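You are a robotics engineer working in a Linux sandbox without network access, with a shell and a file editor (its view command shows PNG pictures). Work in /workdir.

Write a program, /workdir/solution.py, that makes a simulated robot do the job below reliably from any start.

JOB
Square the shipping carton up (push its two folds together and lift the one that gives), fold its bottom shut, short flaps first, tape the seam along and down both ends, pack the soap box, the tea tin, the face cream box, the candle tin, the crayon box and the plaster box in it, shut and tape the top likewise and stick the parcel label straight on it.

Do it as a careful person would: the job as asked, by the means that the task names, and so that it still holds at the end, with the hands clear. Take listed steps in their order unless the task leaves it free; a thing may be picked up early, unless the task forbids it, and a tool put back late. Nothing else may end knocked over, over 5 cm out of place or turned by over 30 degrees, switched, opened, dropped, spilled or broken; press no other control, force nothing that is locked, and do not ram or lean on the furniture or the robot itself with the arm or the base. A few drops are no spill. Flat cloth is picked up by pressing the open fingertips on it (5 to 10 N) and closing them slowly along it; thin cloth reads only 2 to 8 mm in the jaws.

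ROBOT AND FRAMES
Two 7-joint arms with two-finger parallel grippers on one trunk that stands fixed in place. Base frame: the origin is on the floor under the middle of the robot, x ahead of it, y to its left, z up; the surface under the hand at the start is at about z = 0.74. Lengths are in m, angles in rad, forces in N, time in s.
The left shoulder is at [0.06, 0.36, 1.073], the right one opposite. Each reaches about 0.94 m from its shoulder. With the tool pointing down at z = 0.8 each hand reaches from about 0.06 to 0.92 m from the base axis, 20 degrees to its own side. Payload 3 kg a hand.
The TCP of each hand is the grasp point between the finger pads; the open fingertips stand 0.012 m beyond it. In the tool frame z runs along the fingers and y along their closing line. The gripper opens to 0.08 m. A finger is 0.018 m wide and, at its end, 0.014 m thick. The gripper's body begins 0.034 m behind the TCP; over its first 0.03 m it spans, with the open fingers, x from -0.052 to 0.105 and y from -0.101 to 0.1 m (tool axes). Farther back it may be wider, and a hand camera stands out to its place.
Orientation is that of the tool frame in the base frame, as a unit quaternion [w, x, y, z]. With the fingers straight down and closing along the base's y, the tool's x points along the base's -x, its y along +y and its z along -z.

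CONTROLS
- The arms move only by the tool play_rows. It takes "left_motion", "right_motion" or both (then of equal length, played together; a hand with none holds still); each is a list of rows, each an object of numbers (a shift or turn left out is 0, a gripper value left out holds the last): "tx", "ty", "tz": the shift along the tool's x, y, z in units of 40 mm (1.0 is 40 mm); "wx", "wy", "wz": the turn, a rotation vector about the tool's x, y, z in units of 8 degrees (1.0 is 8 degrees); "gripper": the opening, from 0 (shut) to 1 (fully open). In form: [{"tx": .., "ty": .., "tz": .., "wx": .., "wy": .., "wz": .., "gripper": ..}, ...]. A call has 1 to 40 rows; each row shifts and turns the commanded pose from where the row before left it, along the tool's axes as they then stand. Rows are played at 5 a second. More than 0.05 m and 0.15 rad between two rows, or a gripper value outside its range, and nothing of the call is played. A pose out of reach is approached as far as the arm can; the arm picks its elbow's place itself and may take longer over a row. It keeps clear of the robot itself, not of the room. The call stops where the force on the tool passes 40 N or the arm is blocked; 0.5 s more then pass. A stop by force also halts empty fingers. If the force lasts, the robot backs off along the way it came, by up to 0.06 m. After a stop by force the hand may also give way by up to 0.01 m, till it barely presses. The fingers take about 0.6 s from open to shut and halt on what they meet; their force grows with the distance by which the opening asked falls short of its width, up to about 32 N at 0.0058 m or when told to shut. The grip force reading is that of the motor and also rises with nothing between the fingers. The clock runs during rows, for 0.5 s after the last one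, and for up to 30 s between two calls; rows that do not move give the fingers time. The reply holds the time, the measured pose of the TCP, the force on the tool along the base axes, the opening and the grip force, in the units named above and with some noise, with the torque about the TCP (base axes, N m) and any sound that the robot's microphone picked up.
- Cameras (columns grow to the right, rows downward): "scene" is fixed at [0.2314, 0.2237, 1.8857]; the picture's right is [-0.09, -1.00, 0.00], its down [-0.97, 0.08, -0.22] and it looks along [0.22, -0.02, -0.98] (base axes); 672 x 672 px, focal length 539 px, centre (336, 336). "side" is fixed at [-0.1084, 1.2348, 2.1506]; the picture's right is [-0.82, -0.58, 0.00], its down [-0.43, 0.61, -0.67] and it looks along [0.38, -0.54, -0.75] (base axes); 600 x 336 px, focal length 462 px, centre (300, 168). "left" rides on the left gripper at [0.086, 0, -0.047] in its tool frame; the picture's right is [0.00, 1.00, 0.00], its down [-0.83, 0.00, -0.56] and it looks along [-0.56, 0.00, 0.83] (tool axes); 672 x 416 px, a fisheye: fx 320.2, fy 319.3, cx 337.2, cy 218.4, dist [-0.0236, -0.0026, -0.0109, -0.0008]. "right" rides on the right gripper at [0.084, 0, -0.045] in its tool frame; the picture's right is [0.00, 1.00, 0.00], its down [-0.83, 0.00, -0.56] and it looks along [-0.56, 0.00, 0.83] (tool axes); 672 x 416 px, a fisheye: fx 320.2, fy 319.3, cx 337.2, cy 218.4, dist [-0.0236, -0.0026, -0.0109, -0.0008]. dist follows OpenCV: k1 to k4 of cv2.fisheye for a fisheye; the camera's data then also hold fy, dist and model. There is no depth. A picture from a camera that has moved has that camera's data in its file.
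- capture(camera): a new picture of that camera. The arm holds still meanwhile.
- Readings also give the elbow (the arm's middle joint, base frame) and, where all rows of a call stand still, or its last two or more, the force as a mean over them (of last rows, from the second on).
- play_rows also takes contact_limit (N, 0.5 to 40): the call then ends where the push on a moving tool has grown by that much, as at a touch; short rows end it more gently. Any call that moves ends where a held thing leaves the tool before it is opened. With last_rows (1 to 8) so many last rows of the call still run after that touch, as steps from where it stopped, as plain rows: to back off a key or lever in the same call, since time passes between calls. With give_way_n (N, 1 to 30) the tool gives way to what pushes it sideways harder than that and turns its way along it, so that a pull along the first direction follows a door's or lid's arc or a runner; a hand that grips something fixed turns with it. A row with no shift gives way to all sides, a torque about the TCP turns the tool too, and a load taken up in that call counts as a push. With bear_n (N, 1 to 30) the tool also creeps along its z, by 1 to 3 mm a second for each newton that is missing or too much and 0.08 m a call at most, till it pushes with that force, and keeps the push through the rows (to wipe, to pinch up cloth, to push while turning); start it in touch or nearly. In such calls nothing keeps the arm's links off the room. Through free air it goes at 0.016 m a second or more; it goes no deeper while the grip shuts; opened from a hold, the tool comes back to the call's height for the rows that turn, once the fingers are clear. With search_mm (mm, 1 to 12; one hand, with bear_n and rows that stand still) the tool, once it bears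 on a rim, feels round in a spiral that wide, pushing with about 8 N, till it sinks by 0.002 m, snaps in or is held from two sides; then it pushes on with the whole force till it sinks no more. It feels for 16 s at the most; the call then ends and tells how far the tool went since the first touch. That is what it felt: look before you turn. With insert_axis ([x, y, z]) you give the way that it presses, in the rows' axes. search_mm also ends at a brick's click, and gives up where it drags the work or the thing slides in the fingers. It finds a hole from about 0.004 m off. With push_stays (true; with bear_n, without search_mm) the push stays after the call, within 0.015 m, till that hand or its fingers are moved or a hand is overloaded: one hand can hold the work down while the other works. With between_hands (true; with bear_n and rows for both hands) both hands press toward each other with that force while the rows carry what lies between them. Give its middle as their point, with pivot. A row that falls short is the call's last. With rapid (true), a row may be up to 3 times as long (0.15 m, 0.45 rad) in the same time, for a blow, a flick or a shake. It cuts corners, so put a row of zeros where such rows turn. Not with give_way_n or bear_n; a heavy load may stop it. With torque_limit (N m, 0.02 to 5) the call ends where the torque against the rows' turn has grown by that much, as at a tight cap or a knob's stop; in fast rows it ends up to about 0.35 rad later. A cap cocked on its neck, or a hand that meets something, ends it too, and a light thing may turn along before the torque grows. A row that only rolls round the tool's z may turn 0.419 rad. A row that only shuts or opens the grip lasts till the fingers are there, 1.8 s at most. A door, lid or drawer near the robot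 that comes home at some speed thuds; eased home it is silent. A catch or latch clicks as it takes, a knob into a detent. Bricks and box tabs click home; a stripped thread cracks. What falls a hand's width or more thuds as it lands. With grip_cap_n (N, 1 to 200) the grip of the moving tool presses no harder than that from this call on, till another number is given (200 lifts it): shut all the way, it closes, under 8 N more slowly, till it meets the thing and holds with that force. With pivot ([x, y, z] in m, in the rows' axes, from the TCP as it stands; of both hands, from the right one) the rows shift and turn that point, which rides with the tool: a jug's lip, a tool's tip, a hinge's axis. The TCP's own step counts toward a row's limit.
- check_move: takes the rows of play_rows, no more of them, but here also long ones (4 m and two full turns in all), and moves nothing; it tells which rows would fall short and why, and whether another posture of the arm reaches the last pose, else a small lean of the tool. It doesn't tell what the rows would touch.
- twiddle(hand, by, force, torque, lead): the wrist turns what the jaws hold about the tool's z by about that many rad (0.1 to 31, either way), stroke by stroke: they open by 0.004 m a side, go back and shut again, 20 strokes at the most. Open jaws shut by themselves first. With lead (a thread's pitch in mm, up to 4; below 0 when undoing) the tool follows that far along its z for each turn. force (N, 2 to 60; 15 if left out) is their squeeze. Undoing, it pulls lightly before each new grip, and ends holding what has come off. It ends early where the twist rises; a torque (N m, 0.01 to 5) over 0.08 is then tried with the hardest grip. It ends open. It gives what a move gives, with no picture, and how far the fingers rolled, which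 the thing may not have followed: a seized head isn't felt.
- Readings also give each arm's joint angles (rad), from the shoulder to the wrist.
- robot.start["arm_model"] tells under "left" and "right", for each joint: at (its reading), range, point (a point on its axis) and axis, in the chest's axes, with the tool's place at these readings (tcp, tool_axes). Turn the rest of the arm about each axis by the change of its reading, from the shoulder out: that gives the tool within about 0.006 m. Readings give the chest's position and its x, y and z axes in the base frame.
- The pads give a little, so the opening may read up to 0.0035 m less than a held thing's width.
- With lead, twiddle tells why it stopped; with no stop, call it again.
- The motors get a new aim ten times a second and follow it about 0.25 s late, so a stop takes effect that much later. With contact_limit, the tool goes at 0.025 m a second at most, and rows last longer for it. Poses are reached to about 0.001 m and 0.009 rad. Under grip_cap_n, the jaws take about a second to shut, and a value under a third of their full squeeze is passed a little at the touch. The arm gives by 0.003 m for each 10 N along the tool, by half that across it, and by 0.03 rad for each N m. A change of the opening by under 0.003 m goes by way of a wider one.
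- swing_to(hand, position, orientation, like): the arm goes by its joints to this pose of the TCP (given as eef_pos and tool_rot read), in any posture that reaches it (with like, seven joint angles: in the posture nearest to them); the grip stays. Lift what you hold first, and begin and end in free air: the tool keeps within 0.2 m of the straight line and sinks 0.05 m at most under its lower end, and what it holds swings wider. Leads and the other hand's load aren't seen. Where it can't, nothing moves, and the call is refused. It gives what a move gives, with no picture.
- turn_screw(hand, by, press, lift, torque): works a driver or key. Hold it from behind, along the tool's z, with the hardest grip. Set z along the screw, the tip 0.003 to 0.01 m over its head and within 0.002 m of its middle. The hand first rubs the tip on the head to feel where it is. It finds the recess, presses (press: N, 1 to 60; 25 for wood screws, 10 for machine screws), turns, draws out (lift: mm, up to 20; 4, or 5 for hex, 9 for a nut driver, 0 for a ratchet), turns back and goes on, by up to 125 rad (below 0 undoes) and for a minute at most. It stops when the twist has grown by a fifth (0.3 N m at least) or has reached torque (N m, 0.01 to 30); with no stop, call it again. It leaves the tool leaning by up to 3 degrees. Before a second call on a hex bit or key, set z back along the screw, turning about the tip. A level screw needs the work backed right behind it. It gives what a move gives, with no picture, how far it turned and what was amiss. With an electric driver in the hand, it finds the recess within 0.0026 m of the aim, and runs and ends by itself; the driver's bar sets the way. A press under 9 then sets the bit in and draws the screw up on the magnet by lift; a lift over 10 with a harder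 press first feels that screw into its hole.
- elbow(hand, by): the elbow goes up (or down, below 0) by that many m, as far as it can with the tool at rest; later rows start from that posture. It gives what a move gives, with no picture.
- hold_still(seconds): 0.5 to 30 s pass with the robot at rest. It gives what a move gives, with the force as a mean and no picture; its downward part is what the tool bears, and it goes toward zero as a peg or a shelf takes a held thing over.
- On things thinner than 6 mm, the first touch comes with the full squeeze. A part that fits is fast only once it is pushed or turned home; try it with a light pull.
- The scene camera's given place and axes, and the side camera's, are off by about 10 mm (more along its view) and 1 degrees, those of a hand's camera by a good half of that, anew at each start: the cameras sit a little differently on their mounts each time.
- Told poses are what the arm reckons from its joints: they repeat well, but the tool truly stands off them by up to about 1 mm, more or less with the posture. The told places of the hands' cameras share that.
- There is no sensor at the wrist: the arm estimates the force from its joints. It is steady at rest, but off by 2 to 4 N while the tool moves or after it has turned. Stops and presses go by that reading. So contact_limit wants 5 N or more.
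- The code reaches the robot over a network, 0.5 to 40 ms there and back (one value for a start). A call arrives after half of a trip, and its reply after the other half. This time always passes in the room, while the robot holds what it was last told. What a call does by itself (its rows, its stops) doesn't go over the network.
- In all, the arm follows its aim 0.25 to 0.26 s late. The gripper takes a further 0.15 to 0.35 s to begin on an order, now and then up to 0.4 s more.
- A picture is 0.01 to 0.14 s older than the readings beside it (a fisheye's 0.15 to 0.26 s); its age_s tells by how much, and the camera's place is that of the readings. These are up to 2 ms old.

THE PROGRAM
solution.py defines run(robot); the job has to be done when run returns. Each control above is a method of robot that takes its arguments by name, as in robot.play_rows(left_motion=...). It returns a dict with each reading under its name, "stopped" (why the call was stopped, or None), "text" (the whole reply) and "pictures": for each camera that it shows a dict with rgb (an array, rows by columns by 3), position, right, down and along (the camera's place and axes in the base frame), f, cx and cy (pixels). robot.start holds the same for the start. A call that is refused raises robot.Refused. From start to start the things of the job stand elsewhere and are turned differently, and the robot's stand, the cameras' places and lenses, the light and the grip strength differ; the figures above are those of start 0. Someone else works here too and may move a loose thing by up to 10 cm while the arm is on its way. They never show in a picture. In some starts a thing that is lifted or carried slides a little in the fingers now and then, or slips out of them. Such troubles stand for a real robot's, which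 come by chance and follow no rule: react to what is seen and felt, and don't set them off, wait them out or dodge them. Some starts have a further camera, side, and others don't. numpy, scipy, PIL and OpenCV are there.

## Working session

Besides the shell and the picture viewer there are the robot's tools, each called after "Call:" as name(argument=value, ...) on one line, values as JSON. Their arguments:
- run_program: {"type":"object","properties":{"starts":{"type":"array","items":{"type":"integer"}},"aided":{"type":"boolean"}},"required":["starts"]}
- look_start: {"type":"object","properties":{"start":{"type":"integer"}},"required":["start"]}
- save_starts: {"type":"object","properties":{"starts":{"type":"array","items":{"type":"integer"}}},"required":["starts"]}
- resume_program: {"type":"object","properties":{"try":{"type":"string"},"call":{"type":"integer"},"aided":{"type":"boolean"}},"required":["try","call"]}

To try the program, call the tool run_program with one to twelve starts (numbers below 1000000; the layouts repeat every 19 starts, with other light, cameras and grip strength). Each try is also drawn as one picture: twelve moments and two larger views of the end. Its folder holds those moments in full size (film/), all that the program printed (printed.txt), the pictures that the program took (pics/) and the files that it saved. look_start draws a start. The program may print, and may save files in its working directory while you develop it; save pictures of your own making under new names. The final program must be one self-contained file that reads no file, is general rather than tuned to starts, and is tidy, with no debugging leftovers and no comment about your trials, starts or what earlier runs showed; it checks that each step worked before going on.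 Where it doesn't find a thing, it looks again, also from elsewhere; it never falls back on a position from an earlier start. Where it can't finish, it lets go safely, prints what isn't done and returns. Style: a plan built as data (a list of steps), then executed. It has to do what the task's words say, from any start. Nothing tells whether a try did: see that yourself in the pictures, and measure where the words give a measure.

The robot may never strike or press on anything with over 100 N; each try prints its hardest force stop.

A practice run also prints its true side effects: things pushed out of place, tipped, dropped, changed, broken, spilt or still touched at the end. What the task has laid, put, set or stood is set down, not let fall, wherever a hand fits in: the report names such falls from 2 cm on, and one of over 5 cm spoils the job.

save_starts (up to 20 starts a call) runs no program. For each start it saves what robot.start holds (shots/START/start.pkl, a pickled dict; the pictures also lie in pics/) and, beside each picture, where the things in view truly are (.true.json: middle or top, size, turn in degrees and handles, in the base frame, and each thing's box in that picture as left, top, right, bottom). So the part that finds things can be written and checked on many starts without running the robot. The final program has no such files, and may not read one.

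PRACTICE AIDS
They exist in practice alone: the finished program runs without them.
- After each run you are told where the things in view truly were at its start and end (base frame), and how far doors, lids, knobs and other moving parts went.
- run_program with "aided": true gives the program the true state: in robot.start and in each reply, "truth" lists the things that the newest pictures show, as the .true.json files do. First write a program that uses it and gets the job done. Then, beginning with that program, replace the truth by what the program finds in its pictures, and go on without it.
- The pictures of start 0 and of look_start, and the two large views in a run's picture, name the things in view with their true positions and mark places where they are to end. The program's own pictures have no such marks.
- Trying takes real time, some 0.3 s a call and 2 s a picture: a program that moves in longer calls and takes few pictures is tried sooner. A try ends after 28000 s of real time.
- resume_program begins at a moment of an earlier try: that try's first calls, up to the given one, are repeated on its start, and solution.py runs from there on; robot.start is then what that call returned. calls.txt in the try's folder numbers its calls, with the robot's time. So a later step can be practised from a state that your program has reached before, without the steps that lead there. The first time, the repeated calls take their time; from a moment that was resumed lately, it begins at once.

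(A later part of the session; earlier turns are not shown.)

```bash
cd /workdir; ls; ls runs | tail -12; wc -l src/*.py; cat runs/078_start1010/printed.txt | tail -40
```

```text
bak
build
dev
pics
runs
shots
solution.py
src
start0
074_start68
075_start68
076_start71
077_start68
078_start1007
078_start1008
078_start1009
078_start1010
078_start1011
078_start1012
078_start1013
078_start1014
   217 src/a_base.py
   496 src/b_arm.py
   296 src/c_view.py
   273 src/d_find.py
    33 src/e_room.py
    23 src/f_eyes.py
   192 src/g_poses.py
  1050 src/h_job.py
  2580 total
Trouble in the step 'pack the face cream box': the face cream box is not between the fingers
Trouble in the step 'check the top's tape': no tape is seen on the seam
Not done: tape the top's seam
```

```bash
cd /workdir; sed -n 1,480p src/h_job.py
```

```text
# ---------------------------------------------------------------------------- the job

# Where the left and right hand look over the table from: x, y, z, yaw, pitch, roll.
ROUND = (((0.42, 0.45, 1.12, 0, 0, 0), (0.42, -0.12, 1.12, 0, 0, 0)),
         ((0.50, 0.50, 1.08, 0, 40, 0), (0.52, 0.05, 1.08, 0, 32, 0)),
         ((0.50, 0.62, 1.08, -20, 15, -30), (0.50, -0.10, 1.10, -45, 10, -25)),
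         ((0.50, 0.32, 1.10, 45, 10, 25), (0.52, -0.28, 1.06, 0, 40, 0)),
         ((0.52, 0.20, 1.10, -30, 25, 0), (0.45, -0.20, 1.10, 30, 15, 15)))
SQUEEZE = 0.0085
LIGHT_HOLD = 0.0195  # an opening at which the tape gun can swing in the fingers
WAIST = shift(z=-0.04) @ turn(Z, -90)  # midway between hands on the carton's long walls


def hands_at(*poses):
    return np.concatenate([placed(tool, hand_balls()) for tool in poses])


def shifts(*distances):
    return [distance * vec(cos(angle), sin(angle), 0) for distance in distances for angle in range(0, 360, 15)]


def border_balls(corners):
    return np.pad(outline(corners, 0.025)[:, 0], ((0, 0), (0, 1)))


# The right hand and wrist beyond the upright carton's far end, in the frame of the carton's foot.
TAPING_HAND = np.concatenate([placed(lifted(tool, UPRIGHT_RIM - TABLE), np.r_[hand_balls(), [(0, 0, -0.21, 0.075)]])
                              for tool in (*TAPE_APPROACH, *TAPE_CLIMB)])


class Job:
    """The steps of the job, and what is known of the things."""

    def __init__(self, robot):
        self.rig = Rig(robot)
        self.eyes = Eyes(self.rig)
        self.table = self.tray = self.leaflet = self.gun = self.label = self.flat = self.carton = None
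        self.gun_home = self.carton_home = self.pinch = None
        self.gun_lost, self.rescues = False, 0
        self.gun_slip = pose()  # how far the gun has slid along its handle, in the tool's frame
        self.items = {}  # those that are still to be packed, by name
        self.jumbled = False  # whether something in the carton may lie out of its place
        self.otherwise = []  # other ways in which the carton may stand
        self.put_down = {}  # for each hand that holds something, how to put that down
        self.tries, self.flaws = Counter(), []

    # ------------------------------------------------------------------------ looking

    def look_round(self, aside):
        views = []
        for stations in ROUND:
            self.rig.reach(*(pose(vec(x, y, z) + aside) @ turn(X, roll) @ turn(Z, yaw) @ turn(Y, pitch) @ DOWN
                             for x, y, z, yaw, pitch, roll in stations))
            views += self.eyes.take()
        return views

    def survey(self):
        """Looks over the table, and again from elsewhere while something is missing."""
        views = []
        for aside in ((0, 0, 0), (0.03, 0.07, -0.03), (-0.04, -0.04, 0.05)):
            views += self.look_round(aside)
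            missing = self.take_stock(self.eyes.calibrate(views))
            if not missing:
                return
        raise Trouble("not found: " + ", ".join(missing))

    def take_stock(self, views):
        """Finds everything in these views; returns the names of what is not there."""
        top = TopView(views, TABLE + 0.005)
        self.table, self.leaflet = find_table(top), find_leaflet(top)
        area = table_area(self.table)
        self.flat, self.gun, self.label = (find(views, **area) for find in (find_flat, find_gun, find_label))
        self.items = {item.name: find_item([item], views, **area) for item in ITEMS}
        things = {"leaflet": self.leaflet, "carton": self.flat, "tape gun": self.gun, "label": self.label, **self.items}
        missing = [name for name, place in things.items() if place is None]
        if not missing:
            self.tray = find_tray(views, [item.place for item in self.items.values()])
            self.rig.room = {**furniture(self.table), "tray": tray_boxes(self.tray), "gun": gun_boxes(self.gun),
                             "leaflet": leaflet_boxes(self.leaflet), "feeder": feeder_boxes(self.label),
                             "items": [item.box() for item in self.items.values()]}
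        return missing

    def locate(self, name, find, near, *hands):
        """Finds a thing from where these hands are or, failing that, from elsewhere."""
        found = find(self.eyes.snap(*hands))
        for bearing, slope in ((45, 60), (75, 50), (30, 40)):
            if found is None:
                for hand in hands:
                    with suppress(Trouble):
                        bearings = -own_side(hand) * (bearing - vec(0, 45, 90))
                        self.rig.reach(**{hand: self.vantage(hand, near[:3, 3], bearings, [slope], [0.42])})
                found = find(self.eyes.snap(*hands))
        if found is None:
            raise Trouble(f"the {name} is not to be seen")
        return found

    def vantage(self, hand, target, bearings, slopes, distances):
        """A pose to look at the target from that suits the arm; earlier choices are preferred."""
        ways = [[look_pose(target, *choice)] for choice in itertools.product(bearings, slopes, distances)]
        gaps = [clearance(hands_at(*way), self.rig.boxes()) for way in ways]
        return self.rig.easiest(hand, ways, [10 * max(0.02 - gap, 0) + k / 500 for k, gap in enumerate(gaps)])

    def expect(self, carton, *otherwise):
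        self.carton, self.otherwise, self.rig.room["carton"] = carton, otherwise, carton.boxes()

    def watch(self, hand, distance=0.36):
        middle = apply(self.carton.frame, (0, 0, -0.03))
        bearing = np.interp(middle[0], (0.40, 0.52), (-88, -60)) if hand == "left" else 60
        return look_pose(middle, bearing, 45, distance)

    def locate_carton(self, *hands):
        guesses = [self.carton, *self.otherwise]
        self.expect(self.locate("carton", lambda views: find_carton(views, *guesses), self.carton.frame, *hands))
        return self.carton

    def see_carton(self):
        self.rig.reach(*map(self.watch, HANDS))
        return self.locate_carton(*HANDS)

    def see_flaps_again(self):
        """Looks at the carton, whose flaps may have sprung back."""
        sprung = self.carton._replace(upper=np.minimum(self.carton.upper, (70, 70, 50, 50)), taped=False)
        self.expect(self.carton, sprung, *self.otherwise[-4:])
        return self.see_carton()

    # ------------------------------------------------------------------------ after a trouble

    def lift_clear(self, *hands):
        rig = self.rig
        rig.retreat(**{hand: lifted(rig.aim[hand], np.clip(TABLE + 0.33 - rig.aim[hand][2, 3], 0, 0.2))
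                       for hand in hands}, speed=0.08)

    def let_go(self, *hands):
        """Puts down what these hands hold, opens them and lifts them clear."""
        rig = self.rig
        for hand in hands:
            if hand in self.put_down:
                self.put_down[hand]()
                self.release(hand, rig.opening(hand) + 0.014)
            elif rig.opening(hand) < 0.06:
                rig.jaws(hand, rig.opening(hand) + 0.01)
        self.lift_clear(*hands)

    def release(self, hand, opening):
        self.rig.jaws(hand, opening)
        self.rig.load[hand] = NO_BALLS
        del self.put_down[hand]

    def recover(self, keeps):
        """Frees the hands, but for one that keeps its hold, and sees that gun and carton are in their places."""
        if self.gun_lost:
            keeps = None
        self.let_go(*(hand for hand in HANDS if hand != keeps))
        if self.carton and not keeps:
            self.see_flaps_again()
            if self.gun_lost and self.rescues < 4:
                self.rescues += 1
                self.rescue_gun()
                self.see_flaps_again()
            if self.astray():
                self.bring()

    def astray(self, distance=0.03, angle=7):
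        if self.carton_home is None:
            return False
        return np.greater(apart(self.carton.frame, self.carton_home), (distance, angle)).any()

    # ------------------------------------------------------------------------ choosing places

    def free_spot(self, balls, near, yaws, inset, extra=lambda spot: 0):
        """A frame on the table, close to the given one, at which the balls are clear of everything."""
        edge, others = self.table[0, 3], self.rig.boxes(but=("table", "carton", "shelf", "stand"))
        places = np.array(list(itertools.product(max(edge + inset, 0.45) + np.arange(0, 0.13, 0.01),
                                                 near[1, 3] + np.arange(-0.2, 0.201, 0.01), [TABLE], [0])))
        spots = []
        for yaw in yaws:
            gaps = clearance(placed(turn(Z, yaw), balls) + places[:, None], others)
            costs = (norm(places[:, :2] - near[:2, 3], axis=1) + abs(wrap(yaw - yaw_of(near))) / 400
                     + 15 * np.maximum(0.008 - gaps, 0) + 2 * np.maximum(0.025 - gaps, 0))
            spots += [(costs[k], level(*places[k, :3], yaw))
                      for k in np.argsort(costs)[[0, 1, 2, 4, 7, 11, 17, 25, 35]]]
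        return min(spots, key=lambda spot: spot[0] + extra(spot[1]))[1]

    def work_spot(self):
        """Where the right arm can run the tape gun over the carton from end to end."""
        left, right = (self.rig.arms[hand].shoulder[:2] for hand in HANDS)
        others = self.rig.boxes(but=("table", "carton", "stand"))
        walls = border_balls(oblong(-0.125, -0.09, 0.125, 0.09, 0.015))

        def cost(spot):
            return (abs(norm(spot[:2, 3] - right) - 0.625) + abs(spot[1, 3] - 0.05) / 3
                    + np.interp(norm(spot[:2, 3] - left), (0.33, 0.38, 0.42, 0.6, 0.8), (0.8, 0.04, 0, 0, 0.2))
                    + 2 * max(self.table[0, 3] + 0.115 - spot[0, 3], 0)
                    + 10 * max(0.01 - clearance(placed(spot, TAPING_HAND), self.rig.room["leaflet"]), 0)
                    + 10 * max(0.045 - clearance(placed(spot, walls), others), 0))

        return min((level(*right, TABLE, bearing) @ shift(distance) @ turn(Z, yaw) for bearing in range(28, 62)
                    for distance, yaw in ((0.595, -44), (0.61, -44), (0.625, -45), (0.64, -46))), key=cost)

    def nudge_leaflet(self):
        """Pushes the leaflet back a little by its foot, if it stands where the taping hand has to go."""
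        rig, middle = self.rig, shift(0.095)
        home = self.leaflet @ middle
        for _ in range(2):
            hand = placed(self.work_spot(), TAPING_HAND)
            lack, spare = -clearance(hand, rig.room["leaflet"]), 0.041 - apart(self.leaflet @ middle, home)[0]
            if min(lack, spare) < 0.005:
                return
            aside = np.clip(2 * placed(inv(self.leaflet), hand)[:, 1].mean(), -0.185, 0.185)
            most = spare * (1 + (aside / 0.23) ** 2)  # pushed near an end, it turns, and its middle moves less
            before, pushed = (self.leaflet @ fingertip((0.018 + x, aside, 0.05), turn(Y, -32) @ DOWN, -FINGER_WIDTH / 2)
                              for x in (-0.025, min(lack + 0.025, most)))
            rig.reach(left=[before, pushed], jaws={"left": 0})
            rig.go(left=pushed, contact_limit=12)
            rig.go(left=[before, lifted(before, 0.1)])
            self.survey()

    # ------------------------------------------------------------------------ setting the carton up

    def see_flat(self):
        middle, yaws = self.flat @ shift(WIDTH / 2), [yaw_of(self.flat)]
        self.flat = self.locate("flat carton", lambda views: find_flat(views, yaws, **around(middle, 0.36)),
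                                middle, *HANDS)
        return self.flat

    def left_span(self, middle):
        """How far the left arm is unfolded when it takes hold of the opened carton, which lies on its side."""
        return self.rig.arms["left"].span(lifted(middle, 0.04) @ squeeze_pose(-1, LENGTH / 2 + 0.04, 30))

    def widest_angle(self, flat):
        """To what angle, up to the creases' limit, the right arm can push the short walls over."""
        return np.interp(self.rig.arms["right"].span(flat @ raise_pose(135)), (0.79, 0.83), (135, 115))

    def lay_out(self):
        """Slides the flat carton to where both hands have room at its folds."""
        rig = self.rig
        if self.carton and self.carton.skew < 85:
            return
        self.carton, rig.room["carton"] = None, []
        border = border_balls(oblong(-0.122, -0.138, 0.292, 0.138, 0.01))
        needed = np.concatenate([border, hands_at(stop_pose(-0.01), raise_pose(2, 0, -0.01))])
        middle = shift(WIDTH / 2)

        def cost(spot):
            way = [placed(between(self.flat @ middle, spot, share) @ inv(middle), border) for share in sweep(0, 1, 0.1)]
            gaps = clearance(np.array(way), rig.boxes(but=("table", "carton", "stand")))
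            overhang = self.table[0, 3] - apply(spot, (-0.205, -0.07, 0))[0]
            return (15 * max(min(gaps[0], 0.012) - gaps.min(), overhang, 0) + (yaw_of(spot) + 90) ** 2 / 4000
                    + 6 * max(0.325 - self.left_span(spot @ shift(-0.1, 0, WIDTH / 2)), 0)
                    - self.widest_angle(spot @ inv(middle)) / 50)

        spot = self.free_spot(placed(inv(middle), needed), self.flat @ middle, range(-110, -64, 5), 0.12, cost)
        slant = np.clip((-90 - yaw_of(self.flat)) / 3, -22, 22)

        def hands(*stations):
            return {hand: [lifted(drag_pose(hand, between(self.flat @ middle, spot, share) @ inv(middle), slant), z)
                           for share, z in stations] for hand in HANDS}

        rig.reach(**hands((0, 0.2)), jaws=dict.fromkeys(HANDS, 0.004))
        self.see_flat()
        slide = [(share, -0.004) for share in sweep(0, 1, 1 / (1 + apart(self.flat, spot)[1] // 10))]
        rig.reach(**hands((0, 0.012), *slide))
        rig.go(**hands(slide[0]), speed=0.025)
        rig.go(**hands(*slide), speed=0.05)
        rig.rise(*HANDS)
        self.flat = spot @ inv(middle)
        rig.reach(self.flat @ shift(0.03, 0, 0.22) @ stop_pose(0),
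                  self.flat @ shift(-0.02, -0.05, 0.22) @ raise_pose(2, 0), jaws={"left": 0.03, "right": OPEN})
        if apart(self.see_flat() @ middle, spot)[0] > 0.02:
            raise Trouble("the flat carton has not followed the hands")

    def square(self):
        """Pushes the folds together, lifts the right one, and bends the creases past square."""
        rig, flat, angle, unopened = self.rig, self.flat, 12, self.carton is None

        def arc(start, end):
            return [flat @ raise_pose(a) for a in sweep(start, end, 5)]

        if unopened:
            right = flat @ raise_pose(2, 0.0005, -0.01)
        elif abs(self.carton.skew) > 12:
            angle = 90 - self.carton.skew
            flat = self.carton.frame @ inv(Carton.lying(shift(drift(angle)), angle).frame)
            flat[2, 3], angle = TABLE, max(angle - 4, 4)  # the inner finger presses it down to a known angle
            right = flat @ raise_pose(angle, press=-0.012)
        else:
            return
        rig.room["carton"], left, last = [], flat @ stop_pose(-0.01), self.widest_angle(flat)
        rig.reach([lifted(left, 0.03 if unopened else 0.17), left], [lifted(right, 0.03), right, *arc(angle, last)],
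                  jaws={"left": 0.03, "right": OPEN})
        rig.go(lifted(left, 0.012), lifted(right, 0.006), speed=0.08)
        for lift in (0.0005, 0.0012, 0.0019):  # higher, if the fingertips catch on the table
            if rig.go(lifted(np.array([left, flat @ stop_pose(0.008)]), lift),
                      [right, flat @ raise_pose(2, 0.0005) if unopened else right], speed=0.01, contact_limit=JOLT):
                break
        self.expect(Carton.lying(flat @ shift(0.045), 88), *(Carton.lying(flat, a) for a in (68, 48, 28, 12, 2)))
        # The squeeze is eased where the carton begins to slide over the table.
        stops = [flat @ stop_pose(np.interp(a, (35, 55, 72, 90), (0.008, 0, 0, 0.007))) for a in sweep(angle, 90, 5)]
        try:
            if unopened:
                rig.go(right=[flat @ raise_pose(a, 0.0005) for a in (5, 8, 12, 16, 20, 25, 30, 35, 40)], speed=0.04)
                rig.wait(1)
                rig.go(right=[flat @ raise_pose(*at) for at in ((30, 0.001, -0.002), (20, 0.003, -0.008),
                                                                (12, 0.007, -0.012))], speed=0.08)
            rig.go(lifted(np.array(stops), lift), arc(angle, 90), speed=0.08)
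        except Trouble:
            rig.retreat(right=pose(flat[:3, :3] @ (0.06, 0, 0.06)) @ rig.aim["right"], speed=0.05)
            raise
        rig.retreat(left=[flat @ shift(-x, 0, z) @ stop_pose(0) for x, z in ((0.02, 0.02), (0.05, 0.1))])
        rig.reach(left=flat @ shift(-0.07, 0.07, 0.21) @ stop_pose(0))
        rig.go(right=arc(95, last - 7), speed=0.08)
        rig.go(right=arc(last - 4, last), contact_limit=15)
        rig.wait(4)
        rig.go(right=arc(last - 5, 85) + [flat @ shift(0.02, 0, 0.05) @ raise_pose(85, 0)], speed=0.12)
        if abs(self.see_carton().skew) > 12:
            raise Trouble("the carton is not square")

    def tumble(self, start, end, half, first, last, rename=lambda carton: carton):
        """Both hands squeeze the carton, lift it, and roll it by swinging from the first angle to the last.

        start and end are level frames midway between the hands, with x toward the right hand.
        """
        rig, before = self.rig, self.carton
        after = rename(before._replace(frame=end @ turn(X, last - first) @ inv(start) @ before.frame))
        high = [lifted(frame, 0.005 if first == last else TABLE + 0.21 - frame[2, 3]) for frame in (start, end)]
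        carry = [(between(*high, share), -SQUEEZE, first + (last - first) * share) for share in sweep(0, 1, 1 / 12)]

        def hands(*stations):
            return {hand: [frame @ squeeze_pose(side, half + gap, angle) for frame, gap, angle in stations]
                    for hand, side in zip(HANDS, (-1, 1))}

        def squeeze():
            return (rig.force("right") - rig.force("left")) @ start[:3, 0] / 2

        def set_down(frame, angle, *by_way_of):
            rig.go(**hands(*by_way_of, (lifted(frame, 0.02), -SQUEEZE, angle)), speed=0.2)
            rig.go(**hands((frame, -SQUEEZE, angle), (frame, 0.006, angle)), speed=0.04)
            rig.go(**hands((lifted(frame, 0.01), 0.025, angle), (lifted(frame, 0.07), 0.06, angle)))

        def carry_on():
            done = np.argmin([norm(rig.aim["left"] - tool) for tool in hands(*carry)["left"]])
            set_down(*((end, last, *carry[done:]) if done else (start, first)))

        rig.reach(**hands((lifted(start, 0.04), 0.04, first), (start, 0, first), *carry, (end, 0.02, last)),
                  jaws=dict.fromkeys(HANDS, 0.03))
        rig.go(**hands((start, 0.012, first)), speed=0.15)
        idle = squeeze()
        rig.go(**hands((start, -SQUEEZE, first)), speed=0.03)
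        if squeeze() - idle < 6:
            raise Trouble("the carton is not between the hands")
        self.expect(after, before)
        self.put_down["left"] = carry_on
        set_down(end, last, *carry)
        del self.put_down["left"]
        if apart(self.see_carton().frame, after.frame)[1] > 45:
            raise Trouble("the carton has not turned over")

    def tumbling_spot(self, half, *grips):
        """Room to turn the carton, and for the hands at these heights and angles."""
        hands = [shift(z=z) @ squeeze_pose(side, half + 0.02, angle) for z, angle in grips for side in (-1, 1)]
        return self.free_spot(np.concatenate([hands_at(*hands), beads((0, 0, 0.01), (0, 0, 0.27), 0.15)]),
                              level(*self.work_spot()[:3, 3], -90), range(-105, -69, 5), 0.11)

    def upturn(self):
        """Stands the carton on its top flaps."""
        half, height = LENGTH / 2 + CARD, LONG.length + HEIGHT / 2 + 0.001
        spot = self.tumbling_spot(half, (height, -60))

        def middle():
            return level(*apply(self.carton.frame, (0, 0, -HEIGHT / 2)), yaw_of(self.carton.frame))

        if self.carton.frame[2, 2] > 0.5:
            return
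        if self.left_span(middle()) < 0.295:
            self.tumble(middle(), lifted(spot, middle()[2, 3] - TABLE), half, -5, -5)
        # Named the other way round, it will be turned clockwise, so that its dragging flaps keep it square.
        self.tumble(middle(), lifted(spot, height), half, 30, -60,
                    lambda carton: carton._replace(frame=carton.frame @ turn(Z, 180)))

    def draw_carton(self, goal):
        """Draws the carton over the table by its right flap."""
        rig, frame, angle = self.rig, self.carton.frame, self.carton.upper[2]
        pinch = pose(flap_point(LONG, -1, angle, 0.07)) @ turn(X, -angle * (angle < -15))
        shares = sweep(0, 1, 8 / max(apart(frame, goal)[1], 8))
        path = rig.easiest("right", [[between(frame, goal, share) @ pinch @ axes(-Z, way * X) for share in shares]
                                     for way in (-1, 1)])
        rig.reach(right=[path[0] @ shift(z=-0.04), *path], jaws={"right": 0.04})
        rig.go(right=path[0], speed=0.12)
        rig.jaws("right", 0)
        self.expect(self.carton._replace(frame=goal), self.carton)
        rig.go(right=[lifted(tool, 0.004) for tool in path], speed=0.1)
        rig.jaws("right", 0.04)
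        rig.go(right=rig.aim["right"] @ shift(z=-0.06))

    def bring(self):
        """Takes the carton to the work spot: by a flap or, once the flaps are folded, between both hands."""
        goal = self.carton_home = lifted(self.work_spot(), self.carton.frame[2, 3] - TABLE)
        for _ in range(4):
            if not self.astray(0.012, 3):
                return
            if self.carton.upper[2] > 30:
                self.tumble(self.carton.frame @ WAIST, goal @ WAIST, WIDTH / 2 + CARD, -15, -15)
            else:
                self.draw_carton(goal)
                self.see_carton()
        if self.astray():
            raise Trouble("the carton does not follow to the work spot")

    def turn_upright(self):
        """Two quarter turns, end over end."""
        half, on_end, upright = WIDTH / 2 + CARD, LENGTH / 2 + CARD + 0.001, 0.075
        self.carton_home = None
        spot = self.tumbling_spot(half, (on_end + 0.015, -62), (upright, 28))
        if self.carton.taped and self.carton.frame[2, 2] > 0.5:
            self.tumble(self.carton.frame @ WAIST, lifted(spot, on_end), half, -60, 30)
        if self.carton.taped:
            frame = self.carton.frame
            self.tumble(level(*apply(frame, (0.015, 0, -upright)), yaw_of(frame @ turn(Z, -90))),
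                        lifted(spot, upright + CARD), half, -62, 28,
                        lambda carton: Carton(carton.frame @ shift(z=-HEIGHT) @ turn(Y, 180), 0, lower=(90,) * 4))

    # ------------------------------------------------------------------------ flaps

    def bend(self, flaps, angle, sway=0.0):
        """Creases a pair of flaps to this angle, from which they spring about half way back.

        Swaying to and fro on the table lets a carton that is out of square give way to them.
        """
        rig, carton, inward, paths = self.rig, self.carton, angle >= 0, {}
        far_hand = "right" if flaps is SHORT and apply(carton.frame, 0.2 * X)[1] < 0.03 else "left"
        upper = list(carton.upper)
        for hand in HANDS:
            side = 1 if hand == far_hand else -1
            k = flaps.first + (side > 0)
            arc = [carton.frame @ bend_pose(hand, flaps, side, a, inward)
                   for a in np.linspace(upper[k], angle, 31 if sway else abs(angle) // 12 + 4)]
            beside = pose(carton.frame[:3, :3] @ flaps.out * side * (0.016 if inward else -0.012)) @ arc[0]
            back = [arc[round(share * (len(arc) - 1))] for share in (0.85, 0.7, 0.5)]
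            arc = [pose(carton.frame[:3, 1] * sway * sin(60 * n) * (n > 6)) @ tool for n, tool in enumerate(arc)]
            paths[hand] = [lifted(beside, 0.045), beside, *arc], [*back, lifted(back[-1], 0.08)]
            upper[k] = (upper[k] + angle) / 2
        rig.reach(**{hand: there for hand, (there, _) in paths.items()}, jaws=dict.fromkeys(HANDS, OPEN))
        rig.go(**{hand: there[1:] for hand, (there, _) in paths.items()}, speed=0.12)
        rig.wait(1)
        rig.go(**{hand: back for hand, (_, back) in paths.items()}, speed=0.15)
        self.expect(carton._replace(upper=upper))
        return self.see_carton().upper[flaps.first:flaps.first + 2]

    def spread(self, flaps):
        if max(self.bend(flaps, -92)) > -30:
            raise Trouble("a flap is still in the way")

    def gather(self, flaps, angle):
        if min(self.bend(flaps, angle)) < angle - 40:
            raise Trouble("a flap still stands out")

    def fold_short(self, angle):
        if min(self.bend(SHORT, angle, 0.011 if abs(self.carton.skew) > 1.5 else 0)) < 45:
            raise Trouble("a short flap is still open")

    def fold_long(self):
        """Pins the short flaps and folds the long ones over them; the left hand stays on these."""
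        rig, frame = self.rig, self.carton.frame
        right, left = self.carton.upper[2:]
        push = [frame @ push_pose(angle) for angle in sweep(right, max(right, 45), 8)]
        ready = push[0] @ shift(z=-0.018)
        flatten = [frame @ push_pose(angle) for angle in (52, 60, 70, 80, 94) if angle > right]
        work = [ready @ shift(z=-0.03), *push, flatten[0]]
        if max(right, left) < 35:
            over, near, pin, *away = (frame @ shift(0, y, z) @ pin_pose()
                                      for y, z in ((-0.01, 0.11), (-0.01, 0.03), (0, 0), (0.01, 0.03), (0.03, 0.12)))
            rig.reach([over, pin], work, jaws={"left": OPEN, "right": 0})
            rig.go([near, pin], ready, speed=0.1)
            rig.go(right=push, speed=0.08)
            rig.retreat(left=away)
        else:
            rig.reach(right=work, jaws={"right": 0})
            rig.go(right=push, speed=0.04)
```

```bash
cd /workdir; sed -n 480,790p src/h_job.py
```

```text
            rig.go(right=push, speed=0.04)
        rig.go(right=flatten, speed=0.08)
        self.expect(self.carton._replace(upper=(90, 90, 90, left)))
        hold = [frame @ hold_pose(angle) for angle in sweep(min(left, 70), 90, 10)]
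        beside = hold[0] @ shift(0, 0.015)
        rig.reach(left=[lifted(beside, 0.05), *hold], jaws={"left": 0.06})
        rig.go(left=[beside, *hold[:-1]], speed=0.1)
        rig.bear("left", hold[-1], 16)
        rig.go(right=frame @ shift(0.01, -0.05, 0.07) @ push_pose(92))
        self.expect(self.carton._replace(upper=(90,) * 4))

    def see_seam(self):
        frame = self.carton.frame
        self.rig.reach(right=look_pose(apply(frame, (0.03, 0, -0.02)), yaw_of(frame) + 85, 42, 0.36))
        if min(self.locate_carton("right").upper) < 90:
            raise Trouble("a long flap is still open")
        if self.astray():
            raise Trouble("the carton has slid out of the tape gun's reach")

    # ------------------------------------------------------------------------ taping

    def slide_gun(self, goal):
        """Slides the gun on the table with the fingertips, so that the hand's body stays high."""
        rig = self.rig
        start, end = (lifted(gun @ GUN_GRIP, 0.035) for gun in (self.gun, goal))
        rig.reach(right=[lifted(start, 0.035), start, end], jaws={"right": 0.045})
        rig.go(right=start, speed=0.08)
        rig.jaws("right", 0)
        rig.go(right=end, speed=0.05)
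        rig.jaws("right", 0.045)
        self.gun, rig.room["gun"] = goal, gun_boxes(goal)

    def see_gun(self):
        """Looks at the gun, which should lie flat and near its place."""
        self.rig.reach(right=self.gun @ shift(0.03, 0, 0.17) @ GUN_GRIP, jaws={"right": 0.045})
        gun = find_gun(self.eyes.snap("right"), **table_area(self.table))
        if self.gun_home is None:
            self.gun_home = self.gun if gun is None else gun
        self.gun_lost = gun is None or np.greater(apart(gun, self.gun_home), (0.07, 30)).any()
        if self.gun_lost:
            raise Trouble("the tape gun does not lie in its place")
        self.gun, self.rig.room["gun"], self.rescues = gun, gun_boxes(gun), 0

    def seek_gun(self):
        """Looks over the table, up to the tray, for the gun that may have fallen, and then from close by."""
        rig, area = self.rig, table_area(self.table)
        area["high"][1] = self.tray[1, 3] - 0.12
        solids = rig.boxes(but=("gun", "items", "rack", "shelf", "stand"))
        views = self.eyes.corrected(self.look_round(vec(0, 0, 0.03)))
        gun = find_fallen_gun(Space(views, solids), **area)
        middle = apply(self.gun if gun is None else gun, (0.06, 0, 0))
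        for bearings in ((0, 20, -20), (70, 50, 90), (-70, -50, -90)):
            with suppress(Trouble):
                rig.reach(right=self.vantage("right", middle, bearings, (60, 72), (0.32, 0.38)))
            views += self.eyes.snap("right")
        gun = find_fallen_gun(Space(views, solids), **area)
        if gun is None:
            raise Trouble("the tape gun is not to be seen")
        rig.room["gun"] = gun_boxes(gun)
        return gun

    def cramp(self, tools, opening):
        """0 if a hand at these poses has room beside everything but the gun."""
        balls = np.concatenate([placed(tool, hand_balls(opening)) for tool in tools])
        return 10 * max(0.008 - clearance(balls, self.rig.boxes(but=("gun",))), 0)

    def drag_gun(self, gun):
        """Draws the gun into the open by pressing on its top, which also tips over one that stands on edge."""
        rig, up = self.rig, gun[:3, 2] * math.copysign(1, gun[2, 2])
        flat, others = level(*gun[:2, 3], GUN_HEIGHT, yaw_of(gun)), rig.boxes(but=("gun", "table", "stand"))
        top = apply(gun, (0.125, 0.012, 0)) + min(0.029 / (up[2] + 1e-6), 0.066) * Z

        def cost(by):
            way = [placed(pose(by * share) @ gun, GUN_SHAPE) for share in sweep(0, 1, 0.2)]
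            gaps = clearance(np.array(way), others)
            return (10 * max(min(gaps[0], 0.02) - gaps.min(), 0) + 5 * max(0.03 - gaps[-1], 0)
                    + 10 * max(self.table[0, 3] + 0.1 - top[0] - by[0], 0) - 1.5 * (unit(by) @ up) ** 2
                    + min(self.cramp(rescue(pose(by) @ flat, flat, 0, spin)[0][:2], 0.047) for spin in (0, 180))
                    + apart(pose(by) @ gun, self.gun_home)[0])

        by = min(shifts(0.06, 0.1, 0.15), key=cost)
        tools = [fingertip(top, turn(np.cross(Z, unit(by)), lean) @ turn(Z, yaw) @ DOWN)
                 for lean in (0, 15, 30) for yaw in range(0, 360, 30)]
        paths = [[lifted(tool, 0.04), tool, pose(by) @ tool] for tool in tools]
        over, tool, _ = rig.easiest("right", paths, [self.cramp(path, 0) + k / 1000 for k, path in enumerate(paths)])
        if self.cramp([tool], 0) > 0.15:
            raise Trouble("the hand does not get at the fallen tape gun")
        rig.reach(right=[over, tool], jaws={"right": 0})
        rig.go(right=lifted(tool, -0.03), contact_limit=6)
        for _ in range(3):
            rig.bear("right", rig.aim["right"], 10)
            rig.retreat(right=pose(by / 3) @ rig.aim["right"], speed=0.05)
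        rig.rise("right")

    def rescue_gun(self):
        """Finds the fallen gun, frees it till the hand can take it, and lays it in its place again."""
        rig = self.rig

        def cost(way):
            return (rig.effort("right", way[0]) + self.cramp(way[0], 0.047) + rig.effort("right", way[1]) / 2
                    + min(rig.effort("right", way[0] + way[1]), 0.03))

        for drags in range(5):
            gun = self.seek_gun()
            rig.reach(left=self.watch("left", 0.42))
            usual = [lifted(gun @ GUN_GRIP, z) for z in (0.11, 0)]
            if gun[2, 2] > cos(1) and rig.effort("right", usual) + self.grip_cramp(gun) < 0.07:
                self.lift_gun(gun)
                break
            way = min((rescue(gun, self.gun, lean, spin) for lean in (0, 20, -20, 40) for spin in (0, 180)), key=cost)
            if cost(way) < 0.11 + 0.04 * drags:
                self.dangle_gun(*way)
                break
            self.drag_gun(gun)
            self.see_flaps_again()
        else:
            raise Trouble("the fallen tape gun does not come free")
        self.let_go("right")
        self.see_gun()

    def dangle_gun(self, take, lay, load):
        """Lifts the gun by its end, so that it can be laid over on the right face."""
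        rig = self.rig

        def lay_over():
            if rig.jaws("right", 0) > 0.01:
                rig.reach(right=lay)
                rig.jaws("right", LIGHT_HOLD)
                rig.go(right=lay[:-1], speed=0.1)
                rig.go(right=lay[-1], contact_limit=10)
            rig.room["gun"] = gun_boxes(self.gun)

        rig.reach(right=take + lay if rig.effort("right", take + lay) < 0.08 else take, jaws={"right": 0.047})
        rig.go(right=take[1], contact_limit=10)
        if apart(rig.tool("right"), take[1])[0] > 0.008 or not 0.017 < rig.jaws("right", 0) < 0.028:
            raise Trouble("the hand does not get round the fallen tape gun")
        rig.jaws("right", LIGHT_HOLD)
        rig.room["gun"], rig.load["right"], self.put_down["right"] = [], load, lay_over
        rig.retreat(right=take[2], speed=0.12)

    def grip_cramp(self, gun):
        """0 if the hand has room for its usual grip on a gun that lies so."""
        gap = clearance(placed(gun @ GUN_GRIP, hand_balls(0.045)), self.rig.boxes(but=("table", "gun")))
        return 10 * max(0.008 - gap, 0)

    def take_gun(self):
        self.see_gun()
        back = min(sweep(0, 0.04, 0.01), key=lambda by: self.grip_cramp(self.gun @ shift(-by)) + by)
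        if back:
            self.slide_gun(self.gun @ shift(-back))
        self.lift_gun(self.gun)

    def lift_gun(self, gun):
        rig, grip = self.rig, gun @ GUN_GRIP
        rig.reach(right=[lifted(grip, 0.05), grip], jaws={"right": 0.045})
        rig.go(right=grip, contact_limit=10)
        if apart(rig.tool("right"), grip)[0] > 0.005:
            raise Trouble("the hand does not get round the tape gun")
        if rig.jaws("right", 0) > 0.026:
            rig.rise("right", by=0.002, jaws={"right": 0.04})
            rig.jaws("right", 0)
        if not 0.017 < rig.opening("right") < 0.026:
            raise Trouble("the tape gun is not in the hand")
        rig.room["gun"], rig.load["right"] = [], GUN_SAGGING
        self.put_down["right"], self.gun_slip = self.lower_gun, pose()
        rig.rise("right", by=0.11)

    def lower_gun(self):
        """Lays the gun where it was taken from, by feel, since it may have slid in the fingers."""
        rig, grip = self.rig, self.gun @ GUN_GRIP @ self.gun_slip
        if rig.opening("right") > 0.01:
            rig.load["right"] = GUN_SAGGING
            rig.reach(right=[lifted(grip, 0.11), grip])
            rig.go(right=lifted(grip, 0.001), contact_limit=16)
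        rig.room["gun"] = gun_boxes(self.gun)

    def unhook_gun(self, handle, twist):
        """Lifts the gun while it pries the jaws or twists the hand; True if it did.

        The roller of a gun that has slid out of the fingers a little catches behind the carton's edge.
        """
        rig, rises = self.rig, 0
        while rises < 5 and (rig.opening("right") > handle + 0.0007
                             or apart(rig.tool("right"), rig.aim["right"])[1] > twist):
            rig.rise("right", by=0.005, speed=0.02)
            rises += 1
        return rises > 0

    def start_tape(self):
        """Straightens the gun in the fingers, presses the tape's end on the far wall and rolls up over the edge."""
        rig, frame = self.rig, self.carton.frame
        rig.reach(right=frame @ TAPE_TRACK)
        rig.go(right=frame @ GUN_STRAIGHTEN[1:3], spin=20)
        rig.go(right=frame @ GUN_STRAIGHTEN[3], speed=0.03)
        rig.go(right=[*frame @ GUN_STRAIGHTEN[4:], *frame @ TAPE_APPROACH], speed=0.18)
        rig.heard.clear()
        handle = rig.opening("right")
        rig.go(right=frame @ TAPE_CLIMB, speed=0.04, spin=25)
        self.unhook_gun(handle, 0.9)
        if "rip" not in rig.heard:
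            rig.rise("right", by=0.04)
            raise Trouble("the tape has not stuck to the carton")

    def run_tape(self):
        """Runs the gun along the seam and down the near end, and cuts the tape there.

        The tape ties the gun to the carton, so a stop on the way does not end the run.
        """
        rig, frame = self.rig, self.carton.frame
        brace, rig.load["right"] = frame @ brace_pose(), GUN_STRAIGHT

        def roll(track, **options):
            with suppress(Trouble):
                rig.go(right=frame @ track @ self.gun_slip, **options)

        with suppress(Trouble):
            handle = rig.opening("right")
            for _ in range(3):
                rig.bear("right", lifted(rig.aim["right"], -0.004), 8)
                self.gun_slip = shift(rig.tool("right")[2, 3] - (frame @ TAPE_TOUCH)[2, 3])
                roll(TAPE_ONSET, speed=0.04)
                if not self.unhook_gun(handle, 2):
                    break
        roll(TAPE_FAR_HALF, speed=0.07)
        with suppress(Trouble):
            rig.rise("left", by=0.03, speed=0.1)
            rig.reach(left=[lifted(brace, 0.03), brace], jaws={"left": OPEN})
            rig.bear("left", brace, 20)
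        roll(TAPE_NEAR_HALF, speed=0.15)
        rig.heard.clear()
        roll(TAPE_DESCENT, speed=0.04, spin=18)
        for cut in (TAPE_CUT, *TAPE_CUT_HARDER):
            roll(cut, speed=0.06, spin=18)
            if "snap" in rig.heard:
                break
        roll(TAPE_LEAVE, speed=0.15)
        with suppress(Trouble):
            rig.go(left=frame @ shift(0, 0.06, 0.08) @ brace_pose())
        self.expect(self.carton._replace(taped=True))

    def return_gun(self):
        rig = self.rig
        if self.gun_lost:
            self.flaws.append("put the tape gun back")
            return
        if "right" in self.put_down:
            self.lower_gun()
            self.release("right", 0.045)
        rig.rise("right", by=0.07)
        self.see_gun()
        if np.greater(apart(self.gun, self.gun_home), (0.02, 10)).any():
            self.slide_gun(self.gun_home)
            rig.rise("right", by=0.04)
        self.gun_home = None

    def check_tape(self, part):
        """Looks at the seam and both its ends.  A gap is given a second strip."""
        rig, frame = self.rig, self.see_flaps_again().frame
        if not self.carton.taped:
            raise Trouble("the flaps have come open")
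        near, far = apply(frame, [(x, 0, -0.01) for x in (-0.1, 0.12)])
        beyond = self.vantage("left", far, yaw_of(frame) + vec(-150, -135, -120), (50, 58), (0.2, 0.24))
        rig.reach(beyond, look_pose(near, yaw_of(frame) + 45, 45, 0.26))
        gaps = untaped(self.eyes.snap(), self.carton)
        self.tries[part] += 1
        if gaps and self.tries[part] < 2:
            raise Trouble("no tape is seen on the " + " and ".join(gaps))
        self.flaws += [f"tape the {part}'s {gap}" for gap in gaps]

    # ------------------------------------------------------------------------ packing

    def grips(self, item):
        """The ways to take an item so that it will stand level in the carton."""
        height, off = (item.size[2] - 0.008, -0.008) if item.side > 0 else (max(item.size[2] - 0.009, 0.015), 0.008)
        facing = pose(rotation=item_pose(item, 0, 0)[:3, :3])
        away = np.cross(unit((item.place[:3, 3] - self.rig.arms["left"].shoulder) * (1, 1, 0)), Z)
        for lean, angle in itertools.product((0, 6, 12), item.turns()):
            grip = item.place @ turn(Z, 90 + angle) @ shift(0, off * (item.size[0] > 0.04), height) @ facing
            yield lean, pose(grip[:3, 3], turn(away, lean)[:3, :3] @ grip[:3, :3])

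    def finger_room(self, item, others):
        """For each way to take the item, how far the hand keeps from the other things."""
        hand = hand_balls(item.size[1] + 0.014)
        swept = [[placed(lifted(grip, z), hand) for z in sweep(0, 0.09, 0.02)] for _, grip in self.grips(item)]
        return clearance(np.array(swept), others).min(-1)

    def neighbours(self, item):
        """Notes where the item is; returns the solids round it."""
        self.items[item.name] = item
        self.rig.room["items"] = [each.box() for each in self.items.values() if each is not item]
        return self.rig.boxes(but=("tray", "table"))

    def best_grip(self, item):
        """The grip on the item that suits the arm and keeps clear of its neighbours, with a pose above it."""
        (leans, grips), gaps = zip(*self.grips(item)), self.finger_room(item, self.neighbours(item))
        costs = [lean / 150 + 20 * max(0.002 - gap, 0) for lean, gap in zip(leans, gaps)]
        return self.rig.easiest("left", [[lifted(grip, 0.09), grip] for grip in grips], costs)

    def free_item(self, item):
        """Draws the item, by pressing on its top, away from things that leave the fingers no room."""
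        rig, (length, width, height) = self.rig, item.size
        others, top = self.neighbours(item) + tray_rim(self.tray), apply(item.place, height * Z)
        if self.finger_room(item, others).max() > 0:
            return item
        foot = disc(0.01 * Z, width / 2) if item.shape == "tin" else oblong(-length, -width, length, width, 0.02) / 2
        foot = placed(item.place, border_balls(foot))

        def cost(by):
            gaps = clearance(np.array([placed(pose(by * share), foot) for share in sweep(0, 1, 0.1)]), others)
            return (norm(by) + 40 * max(min(gaps[0], 0.003) - gaps.min(), 0)
                    + 20 * max(0.008 - self.finger_room(item._replace(place=pose(by) @ item.place), others).max(), 0)
```

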